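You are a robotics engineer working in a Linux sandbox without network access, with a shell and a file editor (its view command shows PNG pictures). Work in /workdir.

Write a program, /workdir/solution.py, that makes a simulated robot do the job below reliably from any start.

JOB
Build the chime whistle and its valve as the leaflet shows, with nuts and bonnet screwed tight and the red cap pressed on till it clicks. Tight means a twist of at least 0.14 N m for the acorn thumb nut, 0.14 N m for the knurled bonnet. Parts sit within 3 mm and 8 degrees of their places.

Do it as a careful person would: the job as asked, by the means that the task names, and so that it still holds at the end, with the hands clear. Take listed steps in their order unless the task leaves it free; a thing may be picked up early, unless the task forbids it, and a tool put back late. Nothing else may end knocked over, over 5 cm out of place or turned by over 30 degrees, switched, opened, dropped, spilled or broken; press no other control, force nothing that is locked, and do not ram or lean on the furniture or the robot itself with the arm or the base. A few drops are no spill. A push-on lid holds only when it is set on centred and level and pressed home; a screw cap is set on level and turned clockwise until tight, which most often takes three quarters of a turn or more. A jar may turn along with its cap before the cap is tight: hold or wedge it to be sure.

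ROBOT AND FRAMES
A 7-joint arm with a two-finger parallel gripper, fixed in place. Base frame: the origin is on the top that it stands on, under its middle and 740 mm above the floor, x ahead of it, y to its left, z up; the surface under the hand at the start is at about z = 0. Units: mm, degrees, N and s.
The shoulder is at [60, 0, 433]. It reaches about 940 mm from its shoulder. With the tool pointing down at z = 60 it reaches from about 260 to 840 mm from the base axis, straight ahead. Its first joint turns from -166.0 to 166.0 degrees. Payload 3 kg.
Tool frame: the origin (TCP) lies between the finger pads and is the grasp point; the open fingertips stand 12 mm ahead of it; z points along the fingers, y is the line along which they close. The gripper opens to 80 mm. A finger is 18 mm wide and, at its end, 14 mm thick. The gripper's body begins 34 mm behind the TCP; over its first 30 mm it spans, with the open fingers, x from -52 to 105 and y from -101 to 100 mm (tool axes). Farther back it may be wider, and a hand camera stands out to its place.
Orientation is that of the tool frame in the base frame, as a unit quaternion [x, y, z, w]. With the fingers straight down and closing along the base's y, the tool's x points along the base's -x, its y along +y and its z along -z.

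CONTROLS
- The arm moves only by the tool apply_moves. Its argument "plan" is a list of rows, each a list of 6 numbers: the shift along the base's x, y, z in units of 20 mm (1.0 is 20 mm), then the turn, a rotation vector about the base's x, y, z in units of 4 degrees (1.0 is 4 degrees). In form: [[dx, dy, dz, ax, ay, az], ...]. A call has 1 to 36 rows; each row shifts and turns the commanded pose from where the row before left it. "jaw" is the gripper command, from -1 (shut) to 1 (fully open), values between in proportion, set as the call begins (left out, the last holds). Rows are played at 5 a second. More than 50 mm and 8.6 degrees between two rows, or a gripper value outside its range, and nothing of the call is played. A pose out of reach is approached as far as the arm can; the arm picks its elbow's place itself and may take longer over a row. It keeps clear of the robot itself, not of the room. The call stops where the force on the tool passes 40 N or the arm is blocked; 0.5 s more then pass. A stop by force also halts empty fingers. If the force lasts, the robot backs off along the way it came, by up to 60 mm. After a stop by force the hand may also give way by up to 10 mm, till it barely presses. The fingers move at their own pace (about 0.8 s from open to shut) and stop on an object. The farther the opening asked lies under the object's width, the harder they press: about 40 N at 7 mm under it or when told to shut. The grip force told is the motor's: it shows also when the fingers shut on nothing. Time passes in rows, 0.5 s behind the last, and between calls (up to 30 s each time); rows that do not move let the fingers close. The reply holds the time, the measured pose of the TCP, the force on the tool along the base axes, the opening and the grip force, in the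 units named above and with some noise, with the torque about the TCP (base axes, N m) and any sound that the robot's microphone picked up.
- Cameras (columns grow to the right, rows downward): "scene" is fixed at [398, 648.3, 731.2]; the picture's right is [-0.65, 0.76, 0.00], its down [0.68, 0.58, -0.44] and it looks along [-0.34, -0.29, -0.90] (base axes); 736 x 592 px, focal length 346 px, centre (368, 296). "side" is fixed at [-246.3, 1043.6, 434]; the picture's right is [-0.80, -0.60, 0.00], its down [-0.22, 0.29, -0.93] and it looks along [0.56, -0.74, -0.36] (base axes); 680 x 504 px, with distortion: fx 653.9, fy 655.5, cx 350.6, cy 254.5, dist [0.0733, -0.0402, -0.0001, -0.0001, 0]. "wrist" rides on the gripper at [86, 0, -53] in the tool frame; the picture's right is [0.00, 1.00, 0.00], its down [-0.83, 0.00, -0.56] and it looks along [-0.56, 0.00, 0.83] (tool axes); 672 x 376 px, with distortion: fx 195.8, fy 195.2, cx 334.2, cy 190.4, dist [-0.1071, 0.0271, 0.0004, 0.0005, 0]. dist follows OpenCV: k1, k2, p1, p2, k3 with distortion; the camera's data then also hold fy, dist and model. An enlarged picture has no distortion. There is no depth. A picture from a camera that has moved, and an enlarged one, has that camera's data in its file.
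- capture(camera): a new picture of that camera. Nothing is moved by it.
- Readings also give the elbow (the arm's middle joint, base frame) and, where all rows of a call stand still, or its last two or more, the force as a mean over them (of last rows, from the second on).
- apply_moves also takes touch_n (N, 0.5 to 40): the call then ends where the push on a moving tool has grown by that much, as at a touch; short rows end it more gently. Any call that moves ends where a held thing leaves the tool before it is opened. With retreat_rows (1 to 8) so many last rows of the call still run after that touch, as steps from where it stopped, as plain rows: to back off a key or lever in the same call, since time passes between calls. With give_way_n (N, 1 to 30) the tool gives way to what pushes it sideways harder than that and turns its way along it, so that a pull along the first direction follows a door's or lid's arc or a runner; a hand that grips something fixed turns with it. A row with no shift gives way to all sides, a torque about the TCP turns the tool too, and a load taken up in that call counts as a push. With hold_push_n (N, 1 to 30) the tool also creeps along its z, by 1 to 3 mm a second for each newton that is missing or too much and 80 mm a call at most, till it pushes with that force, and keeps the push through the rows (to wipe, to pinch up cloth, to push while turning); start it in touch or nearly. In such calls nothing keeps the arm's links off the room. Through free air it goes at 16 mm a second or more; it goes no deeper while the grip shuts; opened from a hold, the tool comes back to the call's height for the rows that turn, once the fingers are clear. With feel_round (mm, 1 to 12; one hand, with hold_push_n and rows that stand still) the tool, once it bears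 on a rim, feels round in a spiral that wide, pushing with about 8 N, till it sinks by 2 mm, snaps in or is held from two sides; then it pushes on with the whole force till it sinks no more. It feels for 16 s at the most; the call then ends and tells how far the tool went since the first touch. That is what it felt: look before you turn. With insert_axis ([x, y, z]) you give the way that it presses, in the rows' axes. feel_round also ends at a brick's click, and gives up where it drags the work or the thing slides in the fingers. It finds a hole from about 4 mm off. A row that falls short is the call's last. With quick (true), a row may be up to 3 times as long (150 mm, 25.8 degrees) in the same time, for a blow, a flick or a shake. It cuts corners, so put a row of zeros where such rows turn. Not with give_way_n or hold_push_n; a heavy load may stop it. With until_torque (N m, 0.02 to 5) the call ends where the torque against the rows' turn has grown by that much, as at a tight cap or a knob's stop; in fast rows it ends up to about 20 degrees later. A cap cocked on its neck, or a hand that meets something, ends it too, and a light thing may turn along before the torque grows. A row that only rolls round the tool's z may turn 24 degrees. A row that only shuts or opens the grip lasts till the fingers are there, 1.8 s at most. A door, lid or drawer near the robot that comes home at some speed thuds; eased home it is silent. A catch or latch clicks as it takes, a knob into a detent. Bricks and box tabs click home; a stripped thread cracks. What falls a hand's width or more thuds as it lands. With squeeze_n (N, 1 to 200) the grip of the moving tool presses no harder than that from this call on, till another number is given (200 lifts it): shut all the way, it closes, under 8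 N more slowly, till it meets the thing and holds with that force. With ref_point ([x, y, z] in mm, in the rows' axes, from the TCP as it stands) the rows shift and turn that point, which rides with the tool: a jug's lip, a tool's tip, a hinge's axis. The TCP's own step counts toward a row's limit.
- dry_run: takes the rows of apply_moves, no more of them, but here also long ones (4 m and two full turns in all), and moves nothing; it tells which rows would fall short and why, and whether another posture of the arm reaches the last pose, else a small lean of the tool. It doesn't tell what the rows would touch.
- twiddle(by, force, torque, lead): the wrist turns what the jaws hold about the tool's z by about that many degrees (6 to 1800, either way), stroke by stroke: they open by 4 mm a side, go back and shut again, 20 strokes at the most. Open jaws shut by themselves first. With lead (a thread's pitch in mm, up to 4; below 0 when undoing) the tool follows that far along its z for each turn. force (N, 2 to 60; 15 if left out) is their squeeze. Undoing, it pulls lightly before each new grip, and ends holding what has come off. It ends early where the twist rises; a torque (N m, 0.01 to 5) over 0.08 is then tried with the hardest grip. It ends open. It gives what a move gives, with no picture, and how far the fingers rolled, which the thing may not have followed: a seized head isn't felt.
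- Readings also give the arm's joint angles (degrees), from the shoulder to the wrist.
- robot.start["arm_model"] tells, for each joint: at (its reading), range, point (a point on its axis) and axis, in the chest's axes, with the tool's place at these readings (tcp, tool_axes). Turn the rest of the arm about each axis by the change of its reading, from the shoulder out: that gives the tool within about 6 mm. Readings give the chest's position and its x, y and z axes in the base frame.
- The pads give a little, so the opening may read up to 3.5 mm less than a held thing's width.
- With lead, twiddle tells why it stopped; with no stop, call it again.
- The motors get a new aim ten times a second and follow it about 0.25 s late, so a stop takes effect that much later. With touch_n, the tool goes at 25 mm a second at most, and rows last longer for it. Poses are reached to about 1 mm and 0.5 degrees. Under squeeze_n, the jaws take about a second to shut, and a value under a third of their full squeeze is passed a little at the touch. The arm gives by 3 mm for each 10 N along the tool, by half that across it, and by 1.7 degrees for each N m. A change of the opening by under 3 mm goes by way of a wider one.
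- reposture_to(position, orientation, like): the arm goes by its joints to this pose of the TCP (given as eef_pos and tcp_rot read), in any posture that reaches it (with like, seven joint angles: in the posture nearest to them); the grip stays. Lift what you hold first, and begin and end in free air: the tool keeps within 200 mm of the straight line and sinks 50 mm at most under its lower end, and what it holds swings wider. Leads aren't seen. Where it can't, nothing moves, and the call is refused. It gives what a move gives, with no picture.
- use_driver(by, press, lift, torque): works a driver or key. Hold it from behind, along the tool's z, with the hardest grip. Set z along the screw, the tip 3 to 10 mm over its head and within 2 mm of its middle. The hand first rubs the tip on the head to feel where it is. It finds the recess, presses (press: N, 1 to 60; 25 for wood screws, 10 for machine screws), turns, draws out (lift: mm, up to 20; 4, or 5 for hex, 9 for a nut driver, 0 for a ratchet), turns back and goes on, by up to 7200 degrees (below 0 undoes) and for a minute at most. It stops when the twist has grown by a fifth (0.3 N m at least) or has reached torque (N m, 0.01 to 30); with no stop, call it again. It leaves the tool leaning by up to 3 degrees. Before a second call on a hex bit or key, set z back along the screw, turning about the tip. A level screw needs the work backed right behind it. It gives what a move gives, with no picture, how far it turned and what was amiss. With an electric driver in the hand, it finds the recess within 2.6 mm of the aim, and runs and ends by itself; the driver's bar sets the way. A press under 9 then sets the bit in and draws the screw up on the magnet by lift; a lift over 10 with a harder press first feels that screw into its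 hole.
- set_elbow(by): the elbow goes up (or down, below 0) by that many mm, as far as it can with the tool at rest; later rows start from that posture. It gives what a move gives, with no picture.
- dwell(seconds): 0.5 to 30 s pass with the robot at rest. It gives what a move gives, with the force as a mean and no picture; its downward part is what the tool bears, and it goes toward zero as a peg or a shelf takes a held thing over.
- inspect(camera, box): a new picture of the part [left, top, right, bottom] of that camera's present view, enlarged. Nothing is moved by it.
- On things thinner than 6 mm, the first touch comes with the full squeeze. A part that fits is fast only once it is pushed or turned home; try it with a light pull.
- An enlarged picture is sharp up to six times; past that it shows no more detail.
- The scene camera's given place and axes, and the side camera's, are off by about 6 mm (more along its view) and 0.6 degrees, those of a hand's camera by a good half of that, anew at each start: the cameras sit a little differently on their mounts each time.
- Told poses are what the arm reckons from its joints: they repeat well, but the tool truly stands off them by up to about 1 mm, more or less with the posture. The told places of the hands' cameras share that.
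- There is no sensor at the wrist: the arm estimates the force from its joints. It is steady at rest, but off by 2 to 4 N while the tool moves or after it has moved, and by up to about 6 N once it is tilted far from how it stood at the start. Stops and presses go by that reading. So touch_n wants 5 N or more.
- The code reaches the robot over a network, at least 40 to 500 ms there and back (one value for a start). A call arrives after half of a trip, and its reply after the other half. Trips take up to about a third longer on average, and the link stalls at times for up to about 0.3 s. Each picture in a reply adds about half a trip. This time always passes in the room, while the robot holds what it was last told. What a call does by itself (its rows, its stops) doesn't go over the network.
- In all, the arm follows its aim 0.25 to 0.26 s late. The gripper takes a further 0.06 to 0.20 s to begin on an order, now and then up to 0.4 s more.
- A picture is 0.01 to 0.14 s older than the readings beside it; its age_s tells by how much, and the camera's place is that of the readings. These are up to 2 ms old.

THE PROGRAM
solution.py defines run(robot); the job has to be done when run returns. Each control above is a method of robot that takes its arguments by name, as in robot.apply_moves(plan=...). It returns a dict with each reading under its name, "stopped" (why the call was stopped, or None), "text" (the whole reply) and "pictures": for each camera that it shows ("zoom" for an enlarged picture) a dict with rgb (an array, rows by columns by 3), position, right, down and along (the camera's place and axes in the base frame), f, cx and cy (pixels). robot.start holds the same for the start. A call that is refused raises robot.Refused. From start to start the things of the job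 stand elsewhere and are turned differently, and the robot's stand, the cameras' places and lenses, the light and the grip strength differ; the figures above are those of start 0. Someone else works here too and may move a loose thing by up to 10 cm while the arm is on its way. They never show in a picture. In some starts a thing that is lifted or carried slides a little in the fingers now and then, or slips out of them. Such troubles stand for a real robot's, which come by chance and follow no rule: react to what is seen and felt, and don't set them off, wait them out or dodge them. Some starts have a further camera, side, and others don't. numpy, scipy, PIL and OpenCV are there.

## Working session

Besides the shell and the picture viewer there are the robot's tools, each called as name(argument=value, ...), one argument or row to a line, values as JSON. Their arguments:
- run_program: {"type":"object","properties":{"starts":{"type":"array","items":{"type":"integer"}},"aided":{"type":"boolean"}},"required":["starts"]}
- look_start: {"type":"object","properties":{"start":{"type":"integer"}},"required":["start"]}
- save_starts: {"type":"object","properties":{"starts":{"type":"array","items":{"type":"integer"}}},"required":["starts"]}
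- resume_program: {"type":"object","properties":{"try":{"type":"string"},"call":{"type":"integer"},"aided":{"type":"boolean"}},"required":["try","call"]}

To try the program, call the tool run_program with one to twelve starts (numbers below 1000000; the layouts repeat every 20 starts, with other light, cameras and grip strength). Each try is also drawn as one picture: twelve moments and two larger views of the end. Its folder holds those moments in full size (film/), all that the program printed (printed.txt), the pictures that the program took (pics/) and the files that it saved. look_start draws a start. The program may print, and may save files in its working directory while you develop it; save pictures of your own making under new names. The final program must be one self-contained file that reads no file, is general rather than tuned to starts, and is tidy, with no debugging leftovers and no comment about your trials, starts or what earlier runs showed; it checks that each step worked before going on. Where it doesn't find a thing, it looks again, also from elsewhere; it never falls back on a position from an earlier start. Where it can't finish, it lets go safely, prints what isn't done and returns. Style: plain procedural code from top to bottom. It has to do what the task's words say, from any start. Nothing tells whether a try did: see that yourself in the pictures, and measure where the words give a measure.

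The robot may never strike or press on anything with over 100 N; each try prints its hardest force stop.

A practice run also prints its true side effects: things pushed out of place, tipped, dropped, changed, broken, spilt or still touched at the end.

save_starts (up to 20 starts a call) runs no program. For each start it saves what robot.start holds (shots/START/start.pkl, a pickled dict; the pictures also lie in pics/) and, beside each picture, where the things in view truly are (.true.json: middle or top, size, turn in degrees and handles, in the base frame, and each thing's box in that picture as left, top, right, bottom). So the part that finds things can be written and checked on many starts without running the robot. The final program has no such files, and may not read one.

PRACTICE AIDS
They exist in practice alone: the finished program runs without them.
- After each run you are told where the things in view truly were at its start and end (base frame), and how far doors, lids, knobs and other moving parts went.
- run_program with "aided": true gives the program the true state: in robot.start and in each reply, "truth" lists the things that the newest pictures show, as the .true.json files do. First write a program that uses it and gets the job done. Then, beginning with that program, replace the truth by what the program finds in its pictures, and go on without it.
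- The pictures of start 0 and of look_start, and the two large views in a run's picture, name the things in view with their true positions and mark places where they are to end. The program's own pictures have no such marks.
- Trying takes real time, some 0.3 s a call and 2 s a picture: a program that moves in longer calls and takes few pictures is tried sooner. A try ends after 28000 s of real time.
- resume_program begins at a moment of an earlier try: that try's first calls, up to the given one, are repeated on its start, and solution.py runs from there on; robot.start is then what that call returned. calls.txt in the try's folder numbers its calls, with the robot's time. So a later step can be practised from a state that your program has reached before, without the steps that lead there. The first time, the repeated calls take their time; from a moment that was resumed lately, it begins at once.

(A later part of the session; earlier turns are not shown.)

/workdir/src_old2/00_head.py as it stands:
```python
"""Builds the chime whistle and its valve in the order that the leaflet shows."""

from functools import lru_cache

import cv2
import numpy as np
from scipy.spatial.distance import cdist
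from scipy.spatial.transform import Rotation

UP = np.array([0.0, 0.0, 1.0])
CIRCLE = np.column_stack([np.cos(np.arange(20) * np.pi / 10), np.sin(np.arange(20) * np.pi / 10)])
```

View /tmp/o.png

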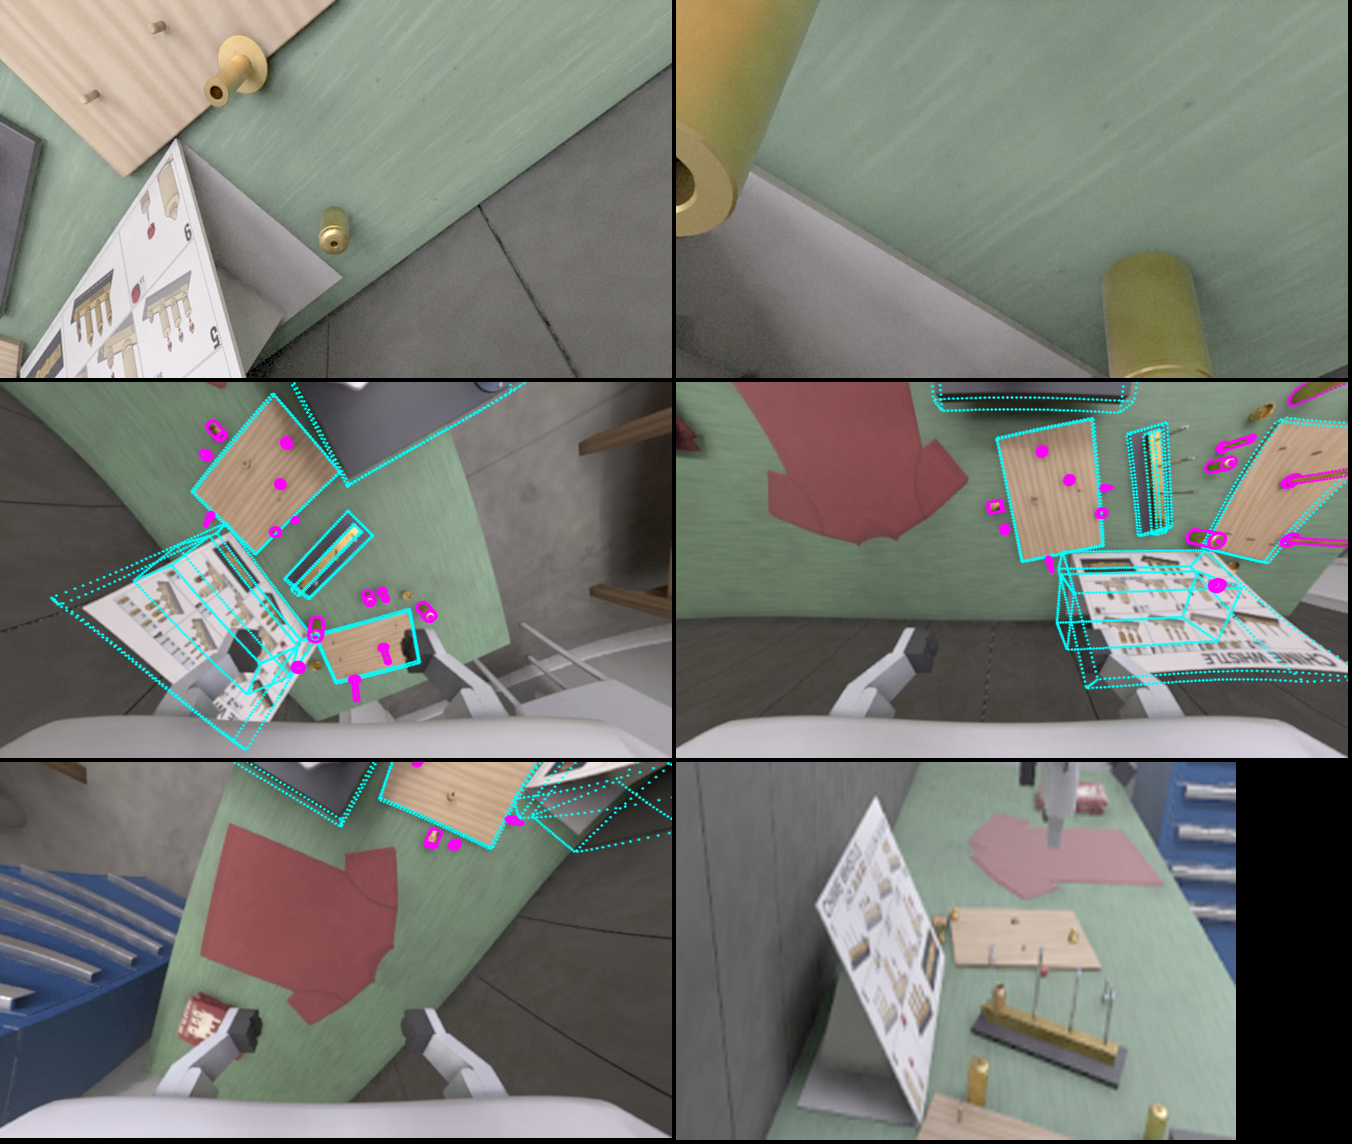

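```bash
cd /workdir; sed -n '/^def fit_edges/,/^def [a-z_]*(/p' src/30_camera.py; sed -n '/^def edge_/,/^def fit_edges/p' src/30_camera.py | head -60; grep -n "^def " src/30_camera.py src/20_geom.py src/35_models.py; cat src/32_colour.py; ls runs/018_start0 runs/019_start11 | head -30; ls dev
```

```text
def fit_edges(views, model, start, prior, spans, keep=None):
    """Fits parameters so that the model's edges lie on the pictures' edges.

    model(view, values) gives visible edge points, their directions and a function that projects
    those points for other values. prior holds how far each value may be expected to stray from
    start; spans are the search widths in mm, round by round. Gives the values, the share of the
    model's edges that found support, and the values' standard errors."""
    values, prior = np.array(start, float), np.array(prior, float)
    support, normal = 0.0, np.diag(prior ** -2)
    for span in spans:
        rows = []
        for view in views:
            points, tangents, reproject = model(view, values)
            use = in_picture(view, project(view, points), 4) & ~behind_hand(view, points)
            if keep is not None:
                use &= keep(view, points)
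            if use.sum() < 8:
                continue
            pixels, across, offsets, strength, scale = edge_profiles(view, points[use], tangents[use], 2 * span)
            left, middle, right = strength[:, :-2], strength[:, 1:-1], strength[:, 2:]
            peak = (middle > left) & (middle >= right)
            where = offsets[1:-1] + 0.5 * np.clip((right - left) / np.maximum(2 * middle - left - right, 1e-6), -1, 1)
            worth = peak * middle ** 2 / (middle ** 2 + EDGE_CONTRAST ** 2)
            jacobian = np.stack([((reproject(values + 0.01 * e)[use] - pixels) * across).sum(1) / 0.01
                                 for e in np.eye(len(values))], 1)
            rows.append((jacobian / scale, where / scale, worth, np.full(len(pixels), np.hypot(span, 0.7 / scale))))
        if not rows:
            return values, 0.0, prior
        change = np.zeros(len(values))
        for _ in range(5):
            normal, pull, found = np.diag(prior ** -2), (start - values) / prior ** 2, []
            for jacobian, where, worth, width in rows:
                vote = worth * np.exp(-0.5 * ((where - (jacobian @ change)[:, None]) / width[:, None]) ** 2)
                found.append(vote.max(1))
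                vote = vote / (vote.sum(1, keepdims=True) + 0.3) / (8 * width[:, None] ** 2)
                normal += jacobian.T @ (jacobian * vote.sum(1)[:, None])
                pull += jacobian.T @ (vote * where).sum(1)
            change = np.linalg.solve(normal, pull)
        values = values + change
        support = np.concatenate(found).mean()
    return values, support, np.sqrt(np.diag(np.linalg.inv(normal)))


def behind_hand(view, points):
def edge_profiles(view, points, tangents, span):
    """Edge strength across model edges, span mm to either side of each."""
    pixels = project(view, points)
    along = unit(project(view, points + 0.2 * tangents) - pixels)
    across = along[:, ::-1] * [1, -1]
    scale = view['f'][0] / np.median((points - view['p']) @ view['R'][2])
    offsets = np.arange(-int(span * scale) - 3, int(span * scale) + 4, 1.0)
    spots = pixels[:, None] + offsets[:, None] * across[:, None]
    slope = 0
    for slide in (-2, 0, 2):
        gx, gy = (sample(g, spots + slide * along[:, None]) for g in gradients(view))
        slope = slope + gx * across[:, None, :1] + gy * across[:, None, 1:]
    strength = np.linalg.norm(slope, axis=2) / 3 * in_picture(view, spots, 3)
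    return pixels, across, offsets, strength, scale


def fit_edges(views, model, start, prior, spans, keep=None):
src/30_camera.py:3:def as_view(picture):
src/30_camera.py:13:def correct(view, error):
src/30_camera.py:20:def project(view, points):
src/30_camera.py:30:def sight(view, pixels):
src/30_camera.py:41:def at_height(view, pixels, z):
src/30_camera.py:46:def in_picture(view, pixels, border=0):
src/30_camera.py:51:def sample(image, pixels):
src/30_camera.py:60:def gradients(view):
src/30_camera.py:71:def outline(shape, foot, axis, eye, step=1.0):
src/30_camera.py:101:def edge_profiles(view, points, tangents, span):
src/30_camera.py:117:def fit_edges(views, model, start, prior, spans, keep=None):
src/30_camera.py:160:def behind_hand(view, points):
src/30_camera.py:171:def paint(view, image, points, value):
src/30_camera.py:180:def uncovered(view):
src/30_camera.py:190:def part_model(shape, pose_of, step=1.0):
src/30_camera.py:203:def best_shift(view, points, tangents, span):
src/20_geom.py:3:def unit(v):
src/20_geom.py:8:def turn(axis, degrees):
src/20_geom.py:20:def spin(vector):
src/20_geom.py:25:def spin_of(matrix):
src/20_geom.py:29:def angle_between(a, b):
src/20_geom.py:33:def heading(v):
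src/20_geom.py:37:def pointing(azimuth, tilt):
src/20_geom.py:42:def frame_about(axis, towards=(1.0, 0.013, 0.007)):
src/20_geom.py:47:def tool_frame(azimuth, tilt=0.0):
src/20_geom.py:52:def placed(pose, points):
src/20_geom.py:57:def relative(pose, points):
src/20_geom.py:61:def corners(low, high):
src/20_geom.py:65:def box_distance(points, low, high):
src/20_geom.py:71:def crosses_box(points, eye, low, high):
src/20_geom.py:79:def box_edges(low, high, step, eye=None):
src/20_geom.py:94:def behind_part(shape, foot, axis, points, eye):
src/35_models.py:1:def manifold_edges(cell, eye):
src/35_models.py:15:def fit_manifold(cell, views, pose, prior, spans, keep=None):
src/35_models.py:27:def fit_part(views, part, prior, spans, frame=None, keep=None):
# ---------------------------------------------------------------- colours

def ramp(values, zero, one):
    return np.clip((values - zero) / (one - zero), 0, 1)


def chroma(rgb):
    """Red and blue against green, and green itself, as logarithms."""
    log = np.log(cv2.GaussianBlur(rgb.astype(np.float32), (0, 0), 0.9) + 6)
    return np.dstack([log[..., 0] - log[..., 1], log[..., 2] - log[..., 1], log[..., 1]])


def table_colour(views):
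    """The colour of the green table top, against which all other colours are told."""
    tones = np.vstack([chroma(view['rgb'])[::3, ::3].reshape(-1, 3) for view in views])
    return np.median(tones[(tones[:, 0] + tones[:, 1] < -0.2) & (tones[:, 0] < -0.07)], 0).astype(np.float32)


def colours(cell, view):
    """How much each pixel looks like each material, from 0 to 1."""
    if 'colours' not in view:
        red, blue, light = np.moveaxis(chroma(view['rgb']) - cell['green'], 2, 0)
        yellow = ramp(blue, -0.11, -0.22) * ramp(red, 0.0, 0.08)
        plain = ramp(blue, 0.16, 0.07) * (1 - yellow)
        grey = ramp(blue, 0.07, 0.16) * ramp(red, 0.48, 0.34)
        rust = ramp(red, 0.47, 0.55) * ramp(blue, 0.04, -0.04)
        view['colours'] = dict(table=plain * ramp(red, 0.22, 0.1), wood=plain * ramp(red, 0.22, 0.32) * (1 - rust), grey=grey,
                               paper=grey * ramp(light, -0.15, 0.1), steel=grey * ramp(light, -1.1, -0.6),
                               brass=np.maximum(yellow, rust), red=ramp(red, 0.55, 0.9) * ramp(blue, -0.2, -0.05))
    return view['colours']
runs/018_start0:
calls.txt
film
film.png
look.pkl
pics
printed.txt
solution.py
trace.txt

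runs/019_start11:
all.pkl
calls.txt
film
film.png
pics
printed.txt
solution.py
trace.txt
__pycache__
a1.py
a2.py
a3.py
aid.py
at.py
b1.py
base.py
c1.py
c2.py
c3.py
c4.py
c5.py
c6.py
c7.py
c8.py
dik.py
dv.py
ed.py
exp.py
exp2.py
furn.pkl
furn.py
kin.py
mm.sh
mock.py
pl.py
py
real.py
rect.py
rp.py
smoke.py
st.py
t1.py
t2.py
t3.py
t4.py
tail.py
tq.py
tr.py
tv.sh
why.py
ws.py
yaw.py
```

```bash
cd /workdir && ls && wc -l src/*.py && cat build.sh mk.sh && ls dev && ls -d runs/* 2>/dev/null | tail -30
```

```text
__pycache__
build.sh
core.py
cores
dev
mk.sh
mont.py
pics
runs
shots
solution.py
src
src_old1
src_old2
start0
    11 src/00_head.py
    58 src/10_shapes.py
    47 src/12_fixtures.py
    20 src/15_hand.py
   105 src/20_geom.py
   219 src/30_camera.py
    30 src/32_colour.py
    37 src/35_models.py
    74 src/40_arm.py
   102 src/42_room.py
    97 src/45_furniture.py
   182 src/47_parts.py
   193 src/50_motion.py
   164 src/55_survey.py
   225 src/60_plan.py
   177 src/65_take.py
   121 src/70_fit.py
   107 src/80_screw.py
    82 src/90_run.py
  2051 total
cd /workdir; for f in src/*.py; do cat $f; echo; echo; done | cat -s | python3 -c "
import sys,re
t=sys.stdin.read().rstrip()+'\n'
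t=re.sub(r'\n+(def |# -{20})',r'\n\n\n\1',t)
t=re.sub(r'(# -{20}[^\n]*)\n+',r'\1\n\n',t)
t=re.sub(r'(\n    [^\n]*)\n\n([A-Z_]+ = )',r'\1\n\n\n\2',t)
print(t,end='')" > core.py
# mk.sh [subset] [maxtrouble] [budget]: self-contained traced solution
cd /workdir; sh build.sh; (cat core.py dev/tail.py; echo "SUBSET,MAXTROUBLE,BUDGET=${1:-dict()},${2:-8},${3:-4200}") > solution.py; mkdir -p cores; cp core.py cores/core_$(ls runs | tail -1 | cut -c1-3)_next.py
__pycache__
a1.py
a2.py
a3.py
aid.py
at.py
b1.py
base.py
c1.py
c2.py
c3.py
c4.py
c5.py
c6.py
c7.py
c8.py
dik.py
dv.py
ed.py
exp.py
exp2.py
furn.pkl
furn.py
kin.py
mm.sh
mock.py
pl.py
py
real.py
rect.py
rp.py
smoke.py
st.py
t1.py
t2.py
t3.py
t4.py
tail.py
tq.py
tr.py
tv.sh
why.py
ws.py
yaw.py
runs/018_start5
runs/018_start6
runs/018_start7
runs/018_start8
runs/018_start9
runs/019_start11
runs/019_start13
runs/019_start16
runs/019_start18
runs/020_start12
runs/020_start20
runs/020_start21
runs/020_start31
runs/021_start20
runs/022_start100
runs/022_start101
runs/022_start111
runs/022_start113
runs/023_start100
runs/023_start101
runs/023_start111
runs/023_start113
runs/024_start100
runs/024_start102
runs/024_start108
runs/024_start111
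runs/025_start102
runs/025_start108
runs/025_start111
runs/025_start120
```

```bash
cd /workdir && cat src/00_head.py src/10_shapes.py src/12_fixtures.py src/15_hand.py src/20_geom.py
```

```text
"""Builds the chime whistle and its valve in the order that the leaflet shows."""

from functools import lru_cache, reduce

import cv2
import numpy as np
from scipy.spatial.distance import cdist
from scipy.spatial.transform import Rotation

UP = np.array([0.0, 0.0, 1.0])
CIRCLE = np.column_stack([np.cos(np.arange(20) * np.pi / 10), np.sin(np.arange(20) * np.pi / 10)])
# ---------------------------------------------------------------- the kit

def turned(profile, pieces, colour, filled=0.9, crisp=1.0, sway=0.7, **more):
    """A lathe-turned part. The profile runs (radius, height) from the foot up the outside and back
    down the inside; pieces are the height ranges in which the outside is convex."""
    profile = np.array(profile, float)
    along = np.roll(profile, -1, 0) - profile
    normal = np.column_stack([along[:, 1], -along[:, 0]]) / np.linalg.norm(along, axis=1)[:, None]
    radius, height = profile.max(0)
    solid = np.zeros((int(height * 10) + 3, int(radius * 10) + 3), np.uint8)
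    cv2.fillPoly(solid, [np.rint(profile * 10 + [0, 1]).astype(np.int32)], 1)
    solid = cv2.erode(solid, np.ones((3, 3), np.uint8))
    outside = profile[:np.flatnonzero(profile[:, 1] == height)[0] + 1]
    rings = []
    for low, high, widest in pieces:
        ring = outside[(outside[:, 1] >= low) & (outside[:, 1] <= high) & (outside[:, 0] <= widest)]
        rings.append(np.vstack([np.column_stack([r * CIRCLE, np.full(len(CIRCLE), h)]) for r, h in ring]))
    sharp = (normal * np.roll(normal, 1, 0)).sum(1) < 0.8
    skin = [a + (b - a) * share for a, b in zip(outside, outside[1:])
            for share in np.linspace(0, 1, int(np.linalg.norm(b - a) / 6) + 1, endpoint=False)] + [outside[-1]]
    skin = np.array([(r * x, r * y, h) for r, h in skin for x, y in CIRCLE[::1 if r > 7 else 2]])
    return dict(profile=profile, normal=normal, sharp=sharp & (profile[:, 0] > 0.5), solid=solid, rings=rings, skin=skin,
                radius=radius, height=height, colour=colour, filled=filled, crisp=crisp, sway=sway, **more)


def chamber(r):
    profile = [(3.5, 0), (8, 0), (8, 2), (4 + 0.52 * r, 6.6), (r, 11.5), (r, 21), (r - 2, 21), (r - 2, 12), (3.5, 12)]
    return turned(profile, [(0, 21, r)], 'brass', kind='chamber', grips=[(h, 2 * r) for h in (16.5, 13, 9)],
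                  rest=93 - np.degrees(np.arctan2(r - 8, 11.5)), sway=6)


def spindle(r, h):
    profile = [(3.5, 0), (6.5, 0), (6.5, 6.5), (r, 6.5), (r, 9.5), (6.5, 9.5), (6.5, h), (3.5, h)]
    return turned(profile, [(0, h, 6.5), (6.5, 9.5, r)], 'brass', kind='spindle', grips=[(h - 12, 13), (h - 24, 13)],
                  rest=90 + np.degrees(np.arctan2(r - 6.5, h - 9.5)))


def bell(r, h):
    profile = [(r - 1.5, 0), (r, 0), (r, h - 7.5), (r + 0.4, h - 6.5), (r - 0.2, h - 5.5), (r - 0.3, h - 3), (r - 1.3, h - 1.2),
               (r - 3, h - 0.3), (r - 5, h), (3.5, h), (3.5, h - 3), (r - 1.5, h - 3)]
    return turned(profile, [(0, h, r + 1)], 'brass', kind='bell', grips=[(z, 2 * r) for z in (h - 15, h - 24, 14)], rest=90)


SHAPES = {
    'small chamber': chamber(13), 'middle chamber': chamber(16), 'large chamber': chamber(19),
    'small spindle': spindle(10.5, 57), 'middle spindle': spindle(13.5, 70), 'large spindle': spindle(16.5, 84),
    'small bell': bell(13, 45), 'middle bell': bell(16, 58), 'large bell': bell(19, 72),
    'nut': turned([(3.3, 0), (10.1, 0), (10.1, 10), (9, 11), (5.5, 11), (3.6, 13), (5.2, 14.8), (6, 17), (5.6, 19.5),
                   (3.8, 22.3), (0.6, 25), (0, 25), (0, 10), (3.3, 10)],
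                  [(0, 11, 11), (13, 25, 7)], 'brass', kind='nut', grips=[(6, 20.2), (8, 20.2), (10.3, 20.2)], rest=117, sway=3),
    'spring': turned([(4.5, 0), (5.75, 0), (5.75, 30), (4.5, 30)], [(0, 30, 6)], 'steel', 0.7, kind='spring', grips=[(24, 11.5)], rest=90),
    'plunger': turned([(0, 0), (3, 0), (4, 1), (4, 9), (6.3, 9), (6.3, 18), (3, 18), (3, 43.5), (2.5, 44), (0, 44)],
                      [(0, 9, 4), (9, 18, 7), (18, 44, 3)], 'steel', 0.35, 0.72, kind='plunger', grips=[(33, 6), (14, 12.4)], rest=97),
    'bonnet': turned([(9.2, 0), (13, 0), (13, 30), (10.5, 33), (3.5, 33), (3.5, 24), (9.2, 24)],
                     [(0, 33, 13)], 'brass', kind='bonnet', grips=[(25, 26), (29, 26), (12, 26)], rest=90),
    'cap': turned([(3, 0), (11, 0), (11, 11), (10, 13), (7, 14.5), (0.1, 15), (0, 15), (0, 9), (3, 9)],
                  [(0, 15, 11)], 'red', kind='cap', grips=[(7, 22), (10, 22), (4, 22)], rest=90, sway=6),
}
SIZES = ('small', 'middle', 'large')
STUDS = {'small': (-92.0, 0, 113.0), 'middle': (-36.0, 0, 126.4), 'large': (26.0, 0, 140.0)}
VALVE = np.array([92.0, 0, 64.0])
PLATE = np.array([(-124.5, -44.6, 0), (124.5, 44.6, 11.7)])
BAR = np.array([(-111.8, -13.2, 11.7), (109.3, 13.2, 31.8)])
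FITTINGS = [(turned([(0, 0), (3, 0), (3, z - 34), (1.6, z - 32), (0, z - 32)], [(0, z, 3)], 'steel'), np.array([x, 0, 32.0]))
            for x, _, z in STUDS.values()]
FITTINGS.append((turned([(0, 0), (12, 0), (12, 24.5), (9, 24.5), (9, 31), (8, 32), (6.7, 32), (6.7, 12), (0, 12)],
                        [(0, 24.5, 12), (24.5, 32, 9)], 'copper'), VALVE - 32 * UP))
STAND = np.array([(-220, -135, 55), (155, 225, 102)], float)
BOARD = np.array([(-150, -110, 0), (150, 110, 10)], float)
PEGS = np.array([(x, y) for x in (-100, 100) for y in (-72, 0, 72)] + [(0, -55), (0, 55)], float)
LEAFLET = np.array([(0, -205, 0), (0, 205, 306)], float)
LEAFLET_LEAN = 27.0
EASEL = np.array([(60, -211, 0), (220, 211, 120)], float)
WALL = 220.0
MAP_STEP = 5.0
MAP = np.dstack(np.meshgrid(np.arange(-500, 1000, MAP_STEP), np.arange(-950, 950, MAP_STEP)))


def step(title, name, onto, bare, entry, inside, home, drop=0.0, push=12, **more):
    """A step of the leaflet. The part goes onto something of which the top bare mm can be seen. Entry,
    inside and home are heights of its foot: as it meets that, as it is surely on, and as it sits.
    It is pushed on with up to push N and may be let go up to drop mm short of home."""
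    over = onto[1] + onto[0]['height'] * UP
    return dict(title=title, name=name, onto=onto, over=over, bare=bare, entry=entry, inside=inside, home=home, drop=drop, push=push, **more)


def leaflet_steps():
    studs = [(size, stud, STUDS[size][2]) for size, stud in zip(SIZES, FITTINGS)]
    steps = [step(f'{size} chamber', f'{size} chamber', stud, 20, tip, tip - 8, 31.8, 66) for size, stud, tip in studs]
    steps += [step(f'{size} spindle', f'{size} spindle', stud, 20, tip, tip - 8, 44.2, 20) for size, stud, tip in studs]
    for size, stud, tip in studs:
        entry = tip + 3 - SHAPES[f'{size} bell']['height']
        steps.append(step(f'{size} bell', f'{size} bell', stud, 10, entry, entry - 5, 61.0, 2))
    for size, stud, tip in studs:
        tight = 61.0 + SHAPES[f'{size} bell']['height']
        steps.append(step(f'nut on the {size} bell', 'nut', stud, 6, tip, tip + 2, tip - 1.5, tight=tight, grip=(15,)))
    spring, plunger = SHAPES['spring'], SHAPES['plunger']
    return steps + [
        step('spring', 'spring', FITTINGS[3], 8, 64, 59, 44, 10),
        step('plunger', 'plunger', (spring, VALVE - 20 * UP), 6, 74, 70, 65.5),
        step('bonnet', 'bonnet', (plunger, VALVE + 2 * UP), 18, 86, 62.7, 60.3, tight=56.5, grip=(27, 30, 33, 35, 37)),
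        step('red cap', 'cap', (plunger, VALVE + 2 * UP), 14, 110, 105, 101.5, push=18)]


STEPS = leaflet_steps()
EDGE_CONTRAST = 0.012
HOVER = 65.0
FINE_SPANS = (1.5, 1, 0.7, 0.5, 0.3, 0.25)
SQUEEZE = {'nut': 34, 'bonnet': 28}
PITCH, TIGHT = 1.0, 0.14
COLOURS = {'brass': (7, 61), 'red': (7, 33), 'steel': (3, 23)}  # the least and the greatest width of a part's patch
TILE = (174, 35, 494, 215)
SURE, DOUBTFUL = 0.55, 0.25


def hand_boxes(opening):
    """The hand as boxes in the tool frame: fingers first, then body, camera and wrist."""
    gap = opening / 2
    boxes = []
    for x, inner, outer, back, front in ((9, 0, 14, -10, 12), (10, 7, 21, -22, -10), (10.5, 12, 26.5, -34, -22)):
        boxes += [((-x, gap + inner, back), (x, gap + outer, front)), ((-x, -gap - outer, back), (x, -gap - inner, front))]
    boxes += [((-21, -102, -70), (21, 102, -34)), ((-32, -104, -128), (32, 104, -62)), ((-53, -18, -88), (-20, 18, -41)),
              ((72, -15, -90), (113, 15, -46)), ((30, -7, -102), (80, 7, -66)), ((-46, -46, -260), (46, 46, -104)),
              ((-72, -90, -150), (72, 0, -104))]
    return np.array(boxes, float)
# ---------------------------------------------------------------- geometry

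def unit(v):
    v = np.asarray(v, float)
    return v / np.maximum(np.linalg.norm(v, axis=-1, keepdims=True), 1e-9)


def turn(axis, degrees):
    """Rotation matrices about the x, y or z axis (0, 1 or 2)."""
    a = np.radians(np.asarray(degrees, float))
    i, j = (axis + 1) % 3, (axis + 2) % 3
    m = np.zeros(a.shape + (3, 3))
    m[..., axis, axis] = 1
    m[..., i, i] = m[..., j, j] = np.cos(a)
    m[..., j, i] = np.sin(a)
    m[..., i, j] = -np.sin(a)
    return m


def spin(vector):
    """The rotation matrix of a rotation vector given in degrees."""
    return cv2.Rodrigues(np.radians(np.array(vector, float)))[0]


def spin_of(matrix):
    return np.degrees(cv2.Rodrigues(matrix)[0].ravel())


def angle_between(a, b):
    return np.degrees(np.arccos(np.clip(np.dot(unit(a), unit(b)), -1, 1)))


def heading(v):
    return np.degrees(np.arctan2(v[1], v[0]))


def pointing(azimuth, tilt):
    """The unit vector that leans from upright by tilt, towards azimuth."""
    return turn(2, azimuth) @ turn(1, tilt) @ UP


def frame_about(axis, towards=(1.0, 0.013, 0.007)):
    first = unit(towards - np.dot(towards, axis) * axis)
    return np.column_stack([first, np.cross(axis, first), axis])


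def tool_frame(azimuth, tilt=0.0):
    """The tool pointing down with its camera towards azimuth; a positive tilt raises the camera."""
    return turn(2, azimuth) @ turn(1, -np.asarray(tilt, float)) @ np.diag([1.0, -1.0, -1.0])


def placed(pose, points):
    """Points given in the frame of a level thing at pose (x, y, yaw), in the base frame."""
    return np.asarray(points, float) @ turn(2, pose[2]).T + [pose[0], pose[1], 0]


def relative(pose, points):
    return (np.asarray(points, float) - [pose[0], pose[1], 0]) @ turn(2, pose[2])


def corners(low, high):
    return np.array([[x, y, z] for x in (low[0], high[0]) for y in (low[1], high[1]) for z in (low[2], high[2])], float)


def box_distance(points, low, high):
    """Signed distance of points from an axis-parallel box."""
    beyond = [np.abs(points[..., k] - (low[..., k] + high[..., k]) / 2) - (high[..., k] - low[..., k]) / 2 for k in range(points.shape[-1])]
    return np.sqrt(sum(np.maximum(d, 0) ** 2 for d in beyond)) + np.minimum(reduce(np.maximum, beyond), 0)


def crosses_box(points, eye, low, high):
    """Whether the line of sight from each point to the eye passes through an axis-parallel box."""
    way = eye - points
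    way = np.where(np.abs(way) < 1e-9, 1e-9, way)
    a, b = (low - points) / way, (high - points) / way
    return np.maximum(np.minimum(a, b).max(-1), 0) < np.minimum(np.maximum(a, b).min(-1), 1)


def box_edges(low, high, step, eye=None):
    """Points along a box's edges and their directions; with an eye, only those that it can see."""
    points, tangents = [np.zeros((0, 3))], [np.zeros((0, 3))]
    for k in range(3):
        i, j = (k + 1) % 3, (k + 2) % 3
        count = max(1, int((high[k] - low[k]) / step))
        for a, b in ((low, low), (low, high), (high, low), (high, high)):
            if eye is None or any(eye[n] < low[n] if side is low else eye[n] > high[n] for n, side in ((i, a), (j, b))):
                line = np.zeros((count, 3))
                line[:, k], line[:, i], line[:, j] = low[k] + (np.arange(count) + 0.5) / count * (high[k] - low[k]), a[i], b[j]
                points.append(line)
                tangents.append(np.tile(np.eye(3)[k], (count, 1)))
    return np.vstack(points), np.vstack(tangents)


def behind_part(shape, foot, axis, points, eye):
    """Whether a turned part, taken as a stack of cylinders, hides points from the eye."""
    frame = frame_about(axis)
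    start, way = (points - foot) @ frame, (eye - points) @ frame
    way[:, 2] += 1e-6
    nearest = -(start[:, :2] * way[:, :2]).sum(1) / np.maximum((way[:, :2] ** 2).sum(1), 1e-9)
    hidden = np.zeros(len(points), bool)
    for ring in shape['rings']:
        ends = np.sort((np.array([[ring[:, 2].min()], [ring[:, 2].max()]]) - start[:, 2]) / way[:, 2], 0).clip(0, 1)
        closest = start[:, :2] + np.clip(nearest, *ends)[:, None] * way[:, :2]
        hidden |= (ends[1] > ends[0]) & (np.linalg.norm(closest, axis=1) < ring[:, 0].max() + 0.3)
    return hidden
```

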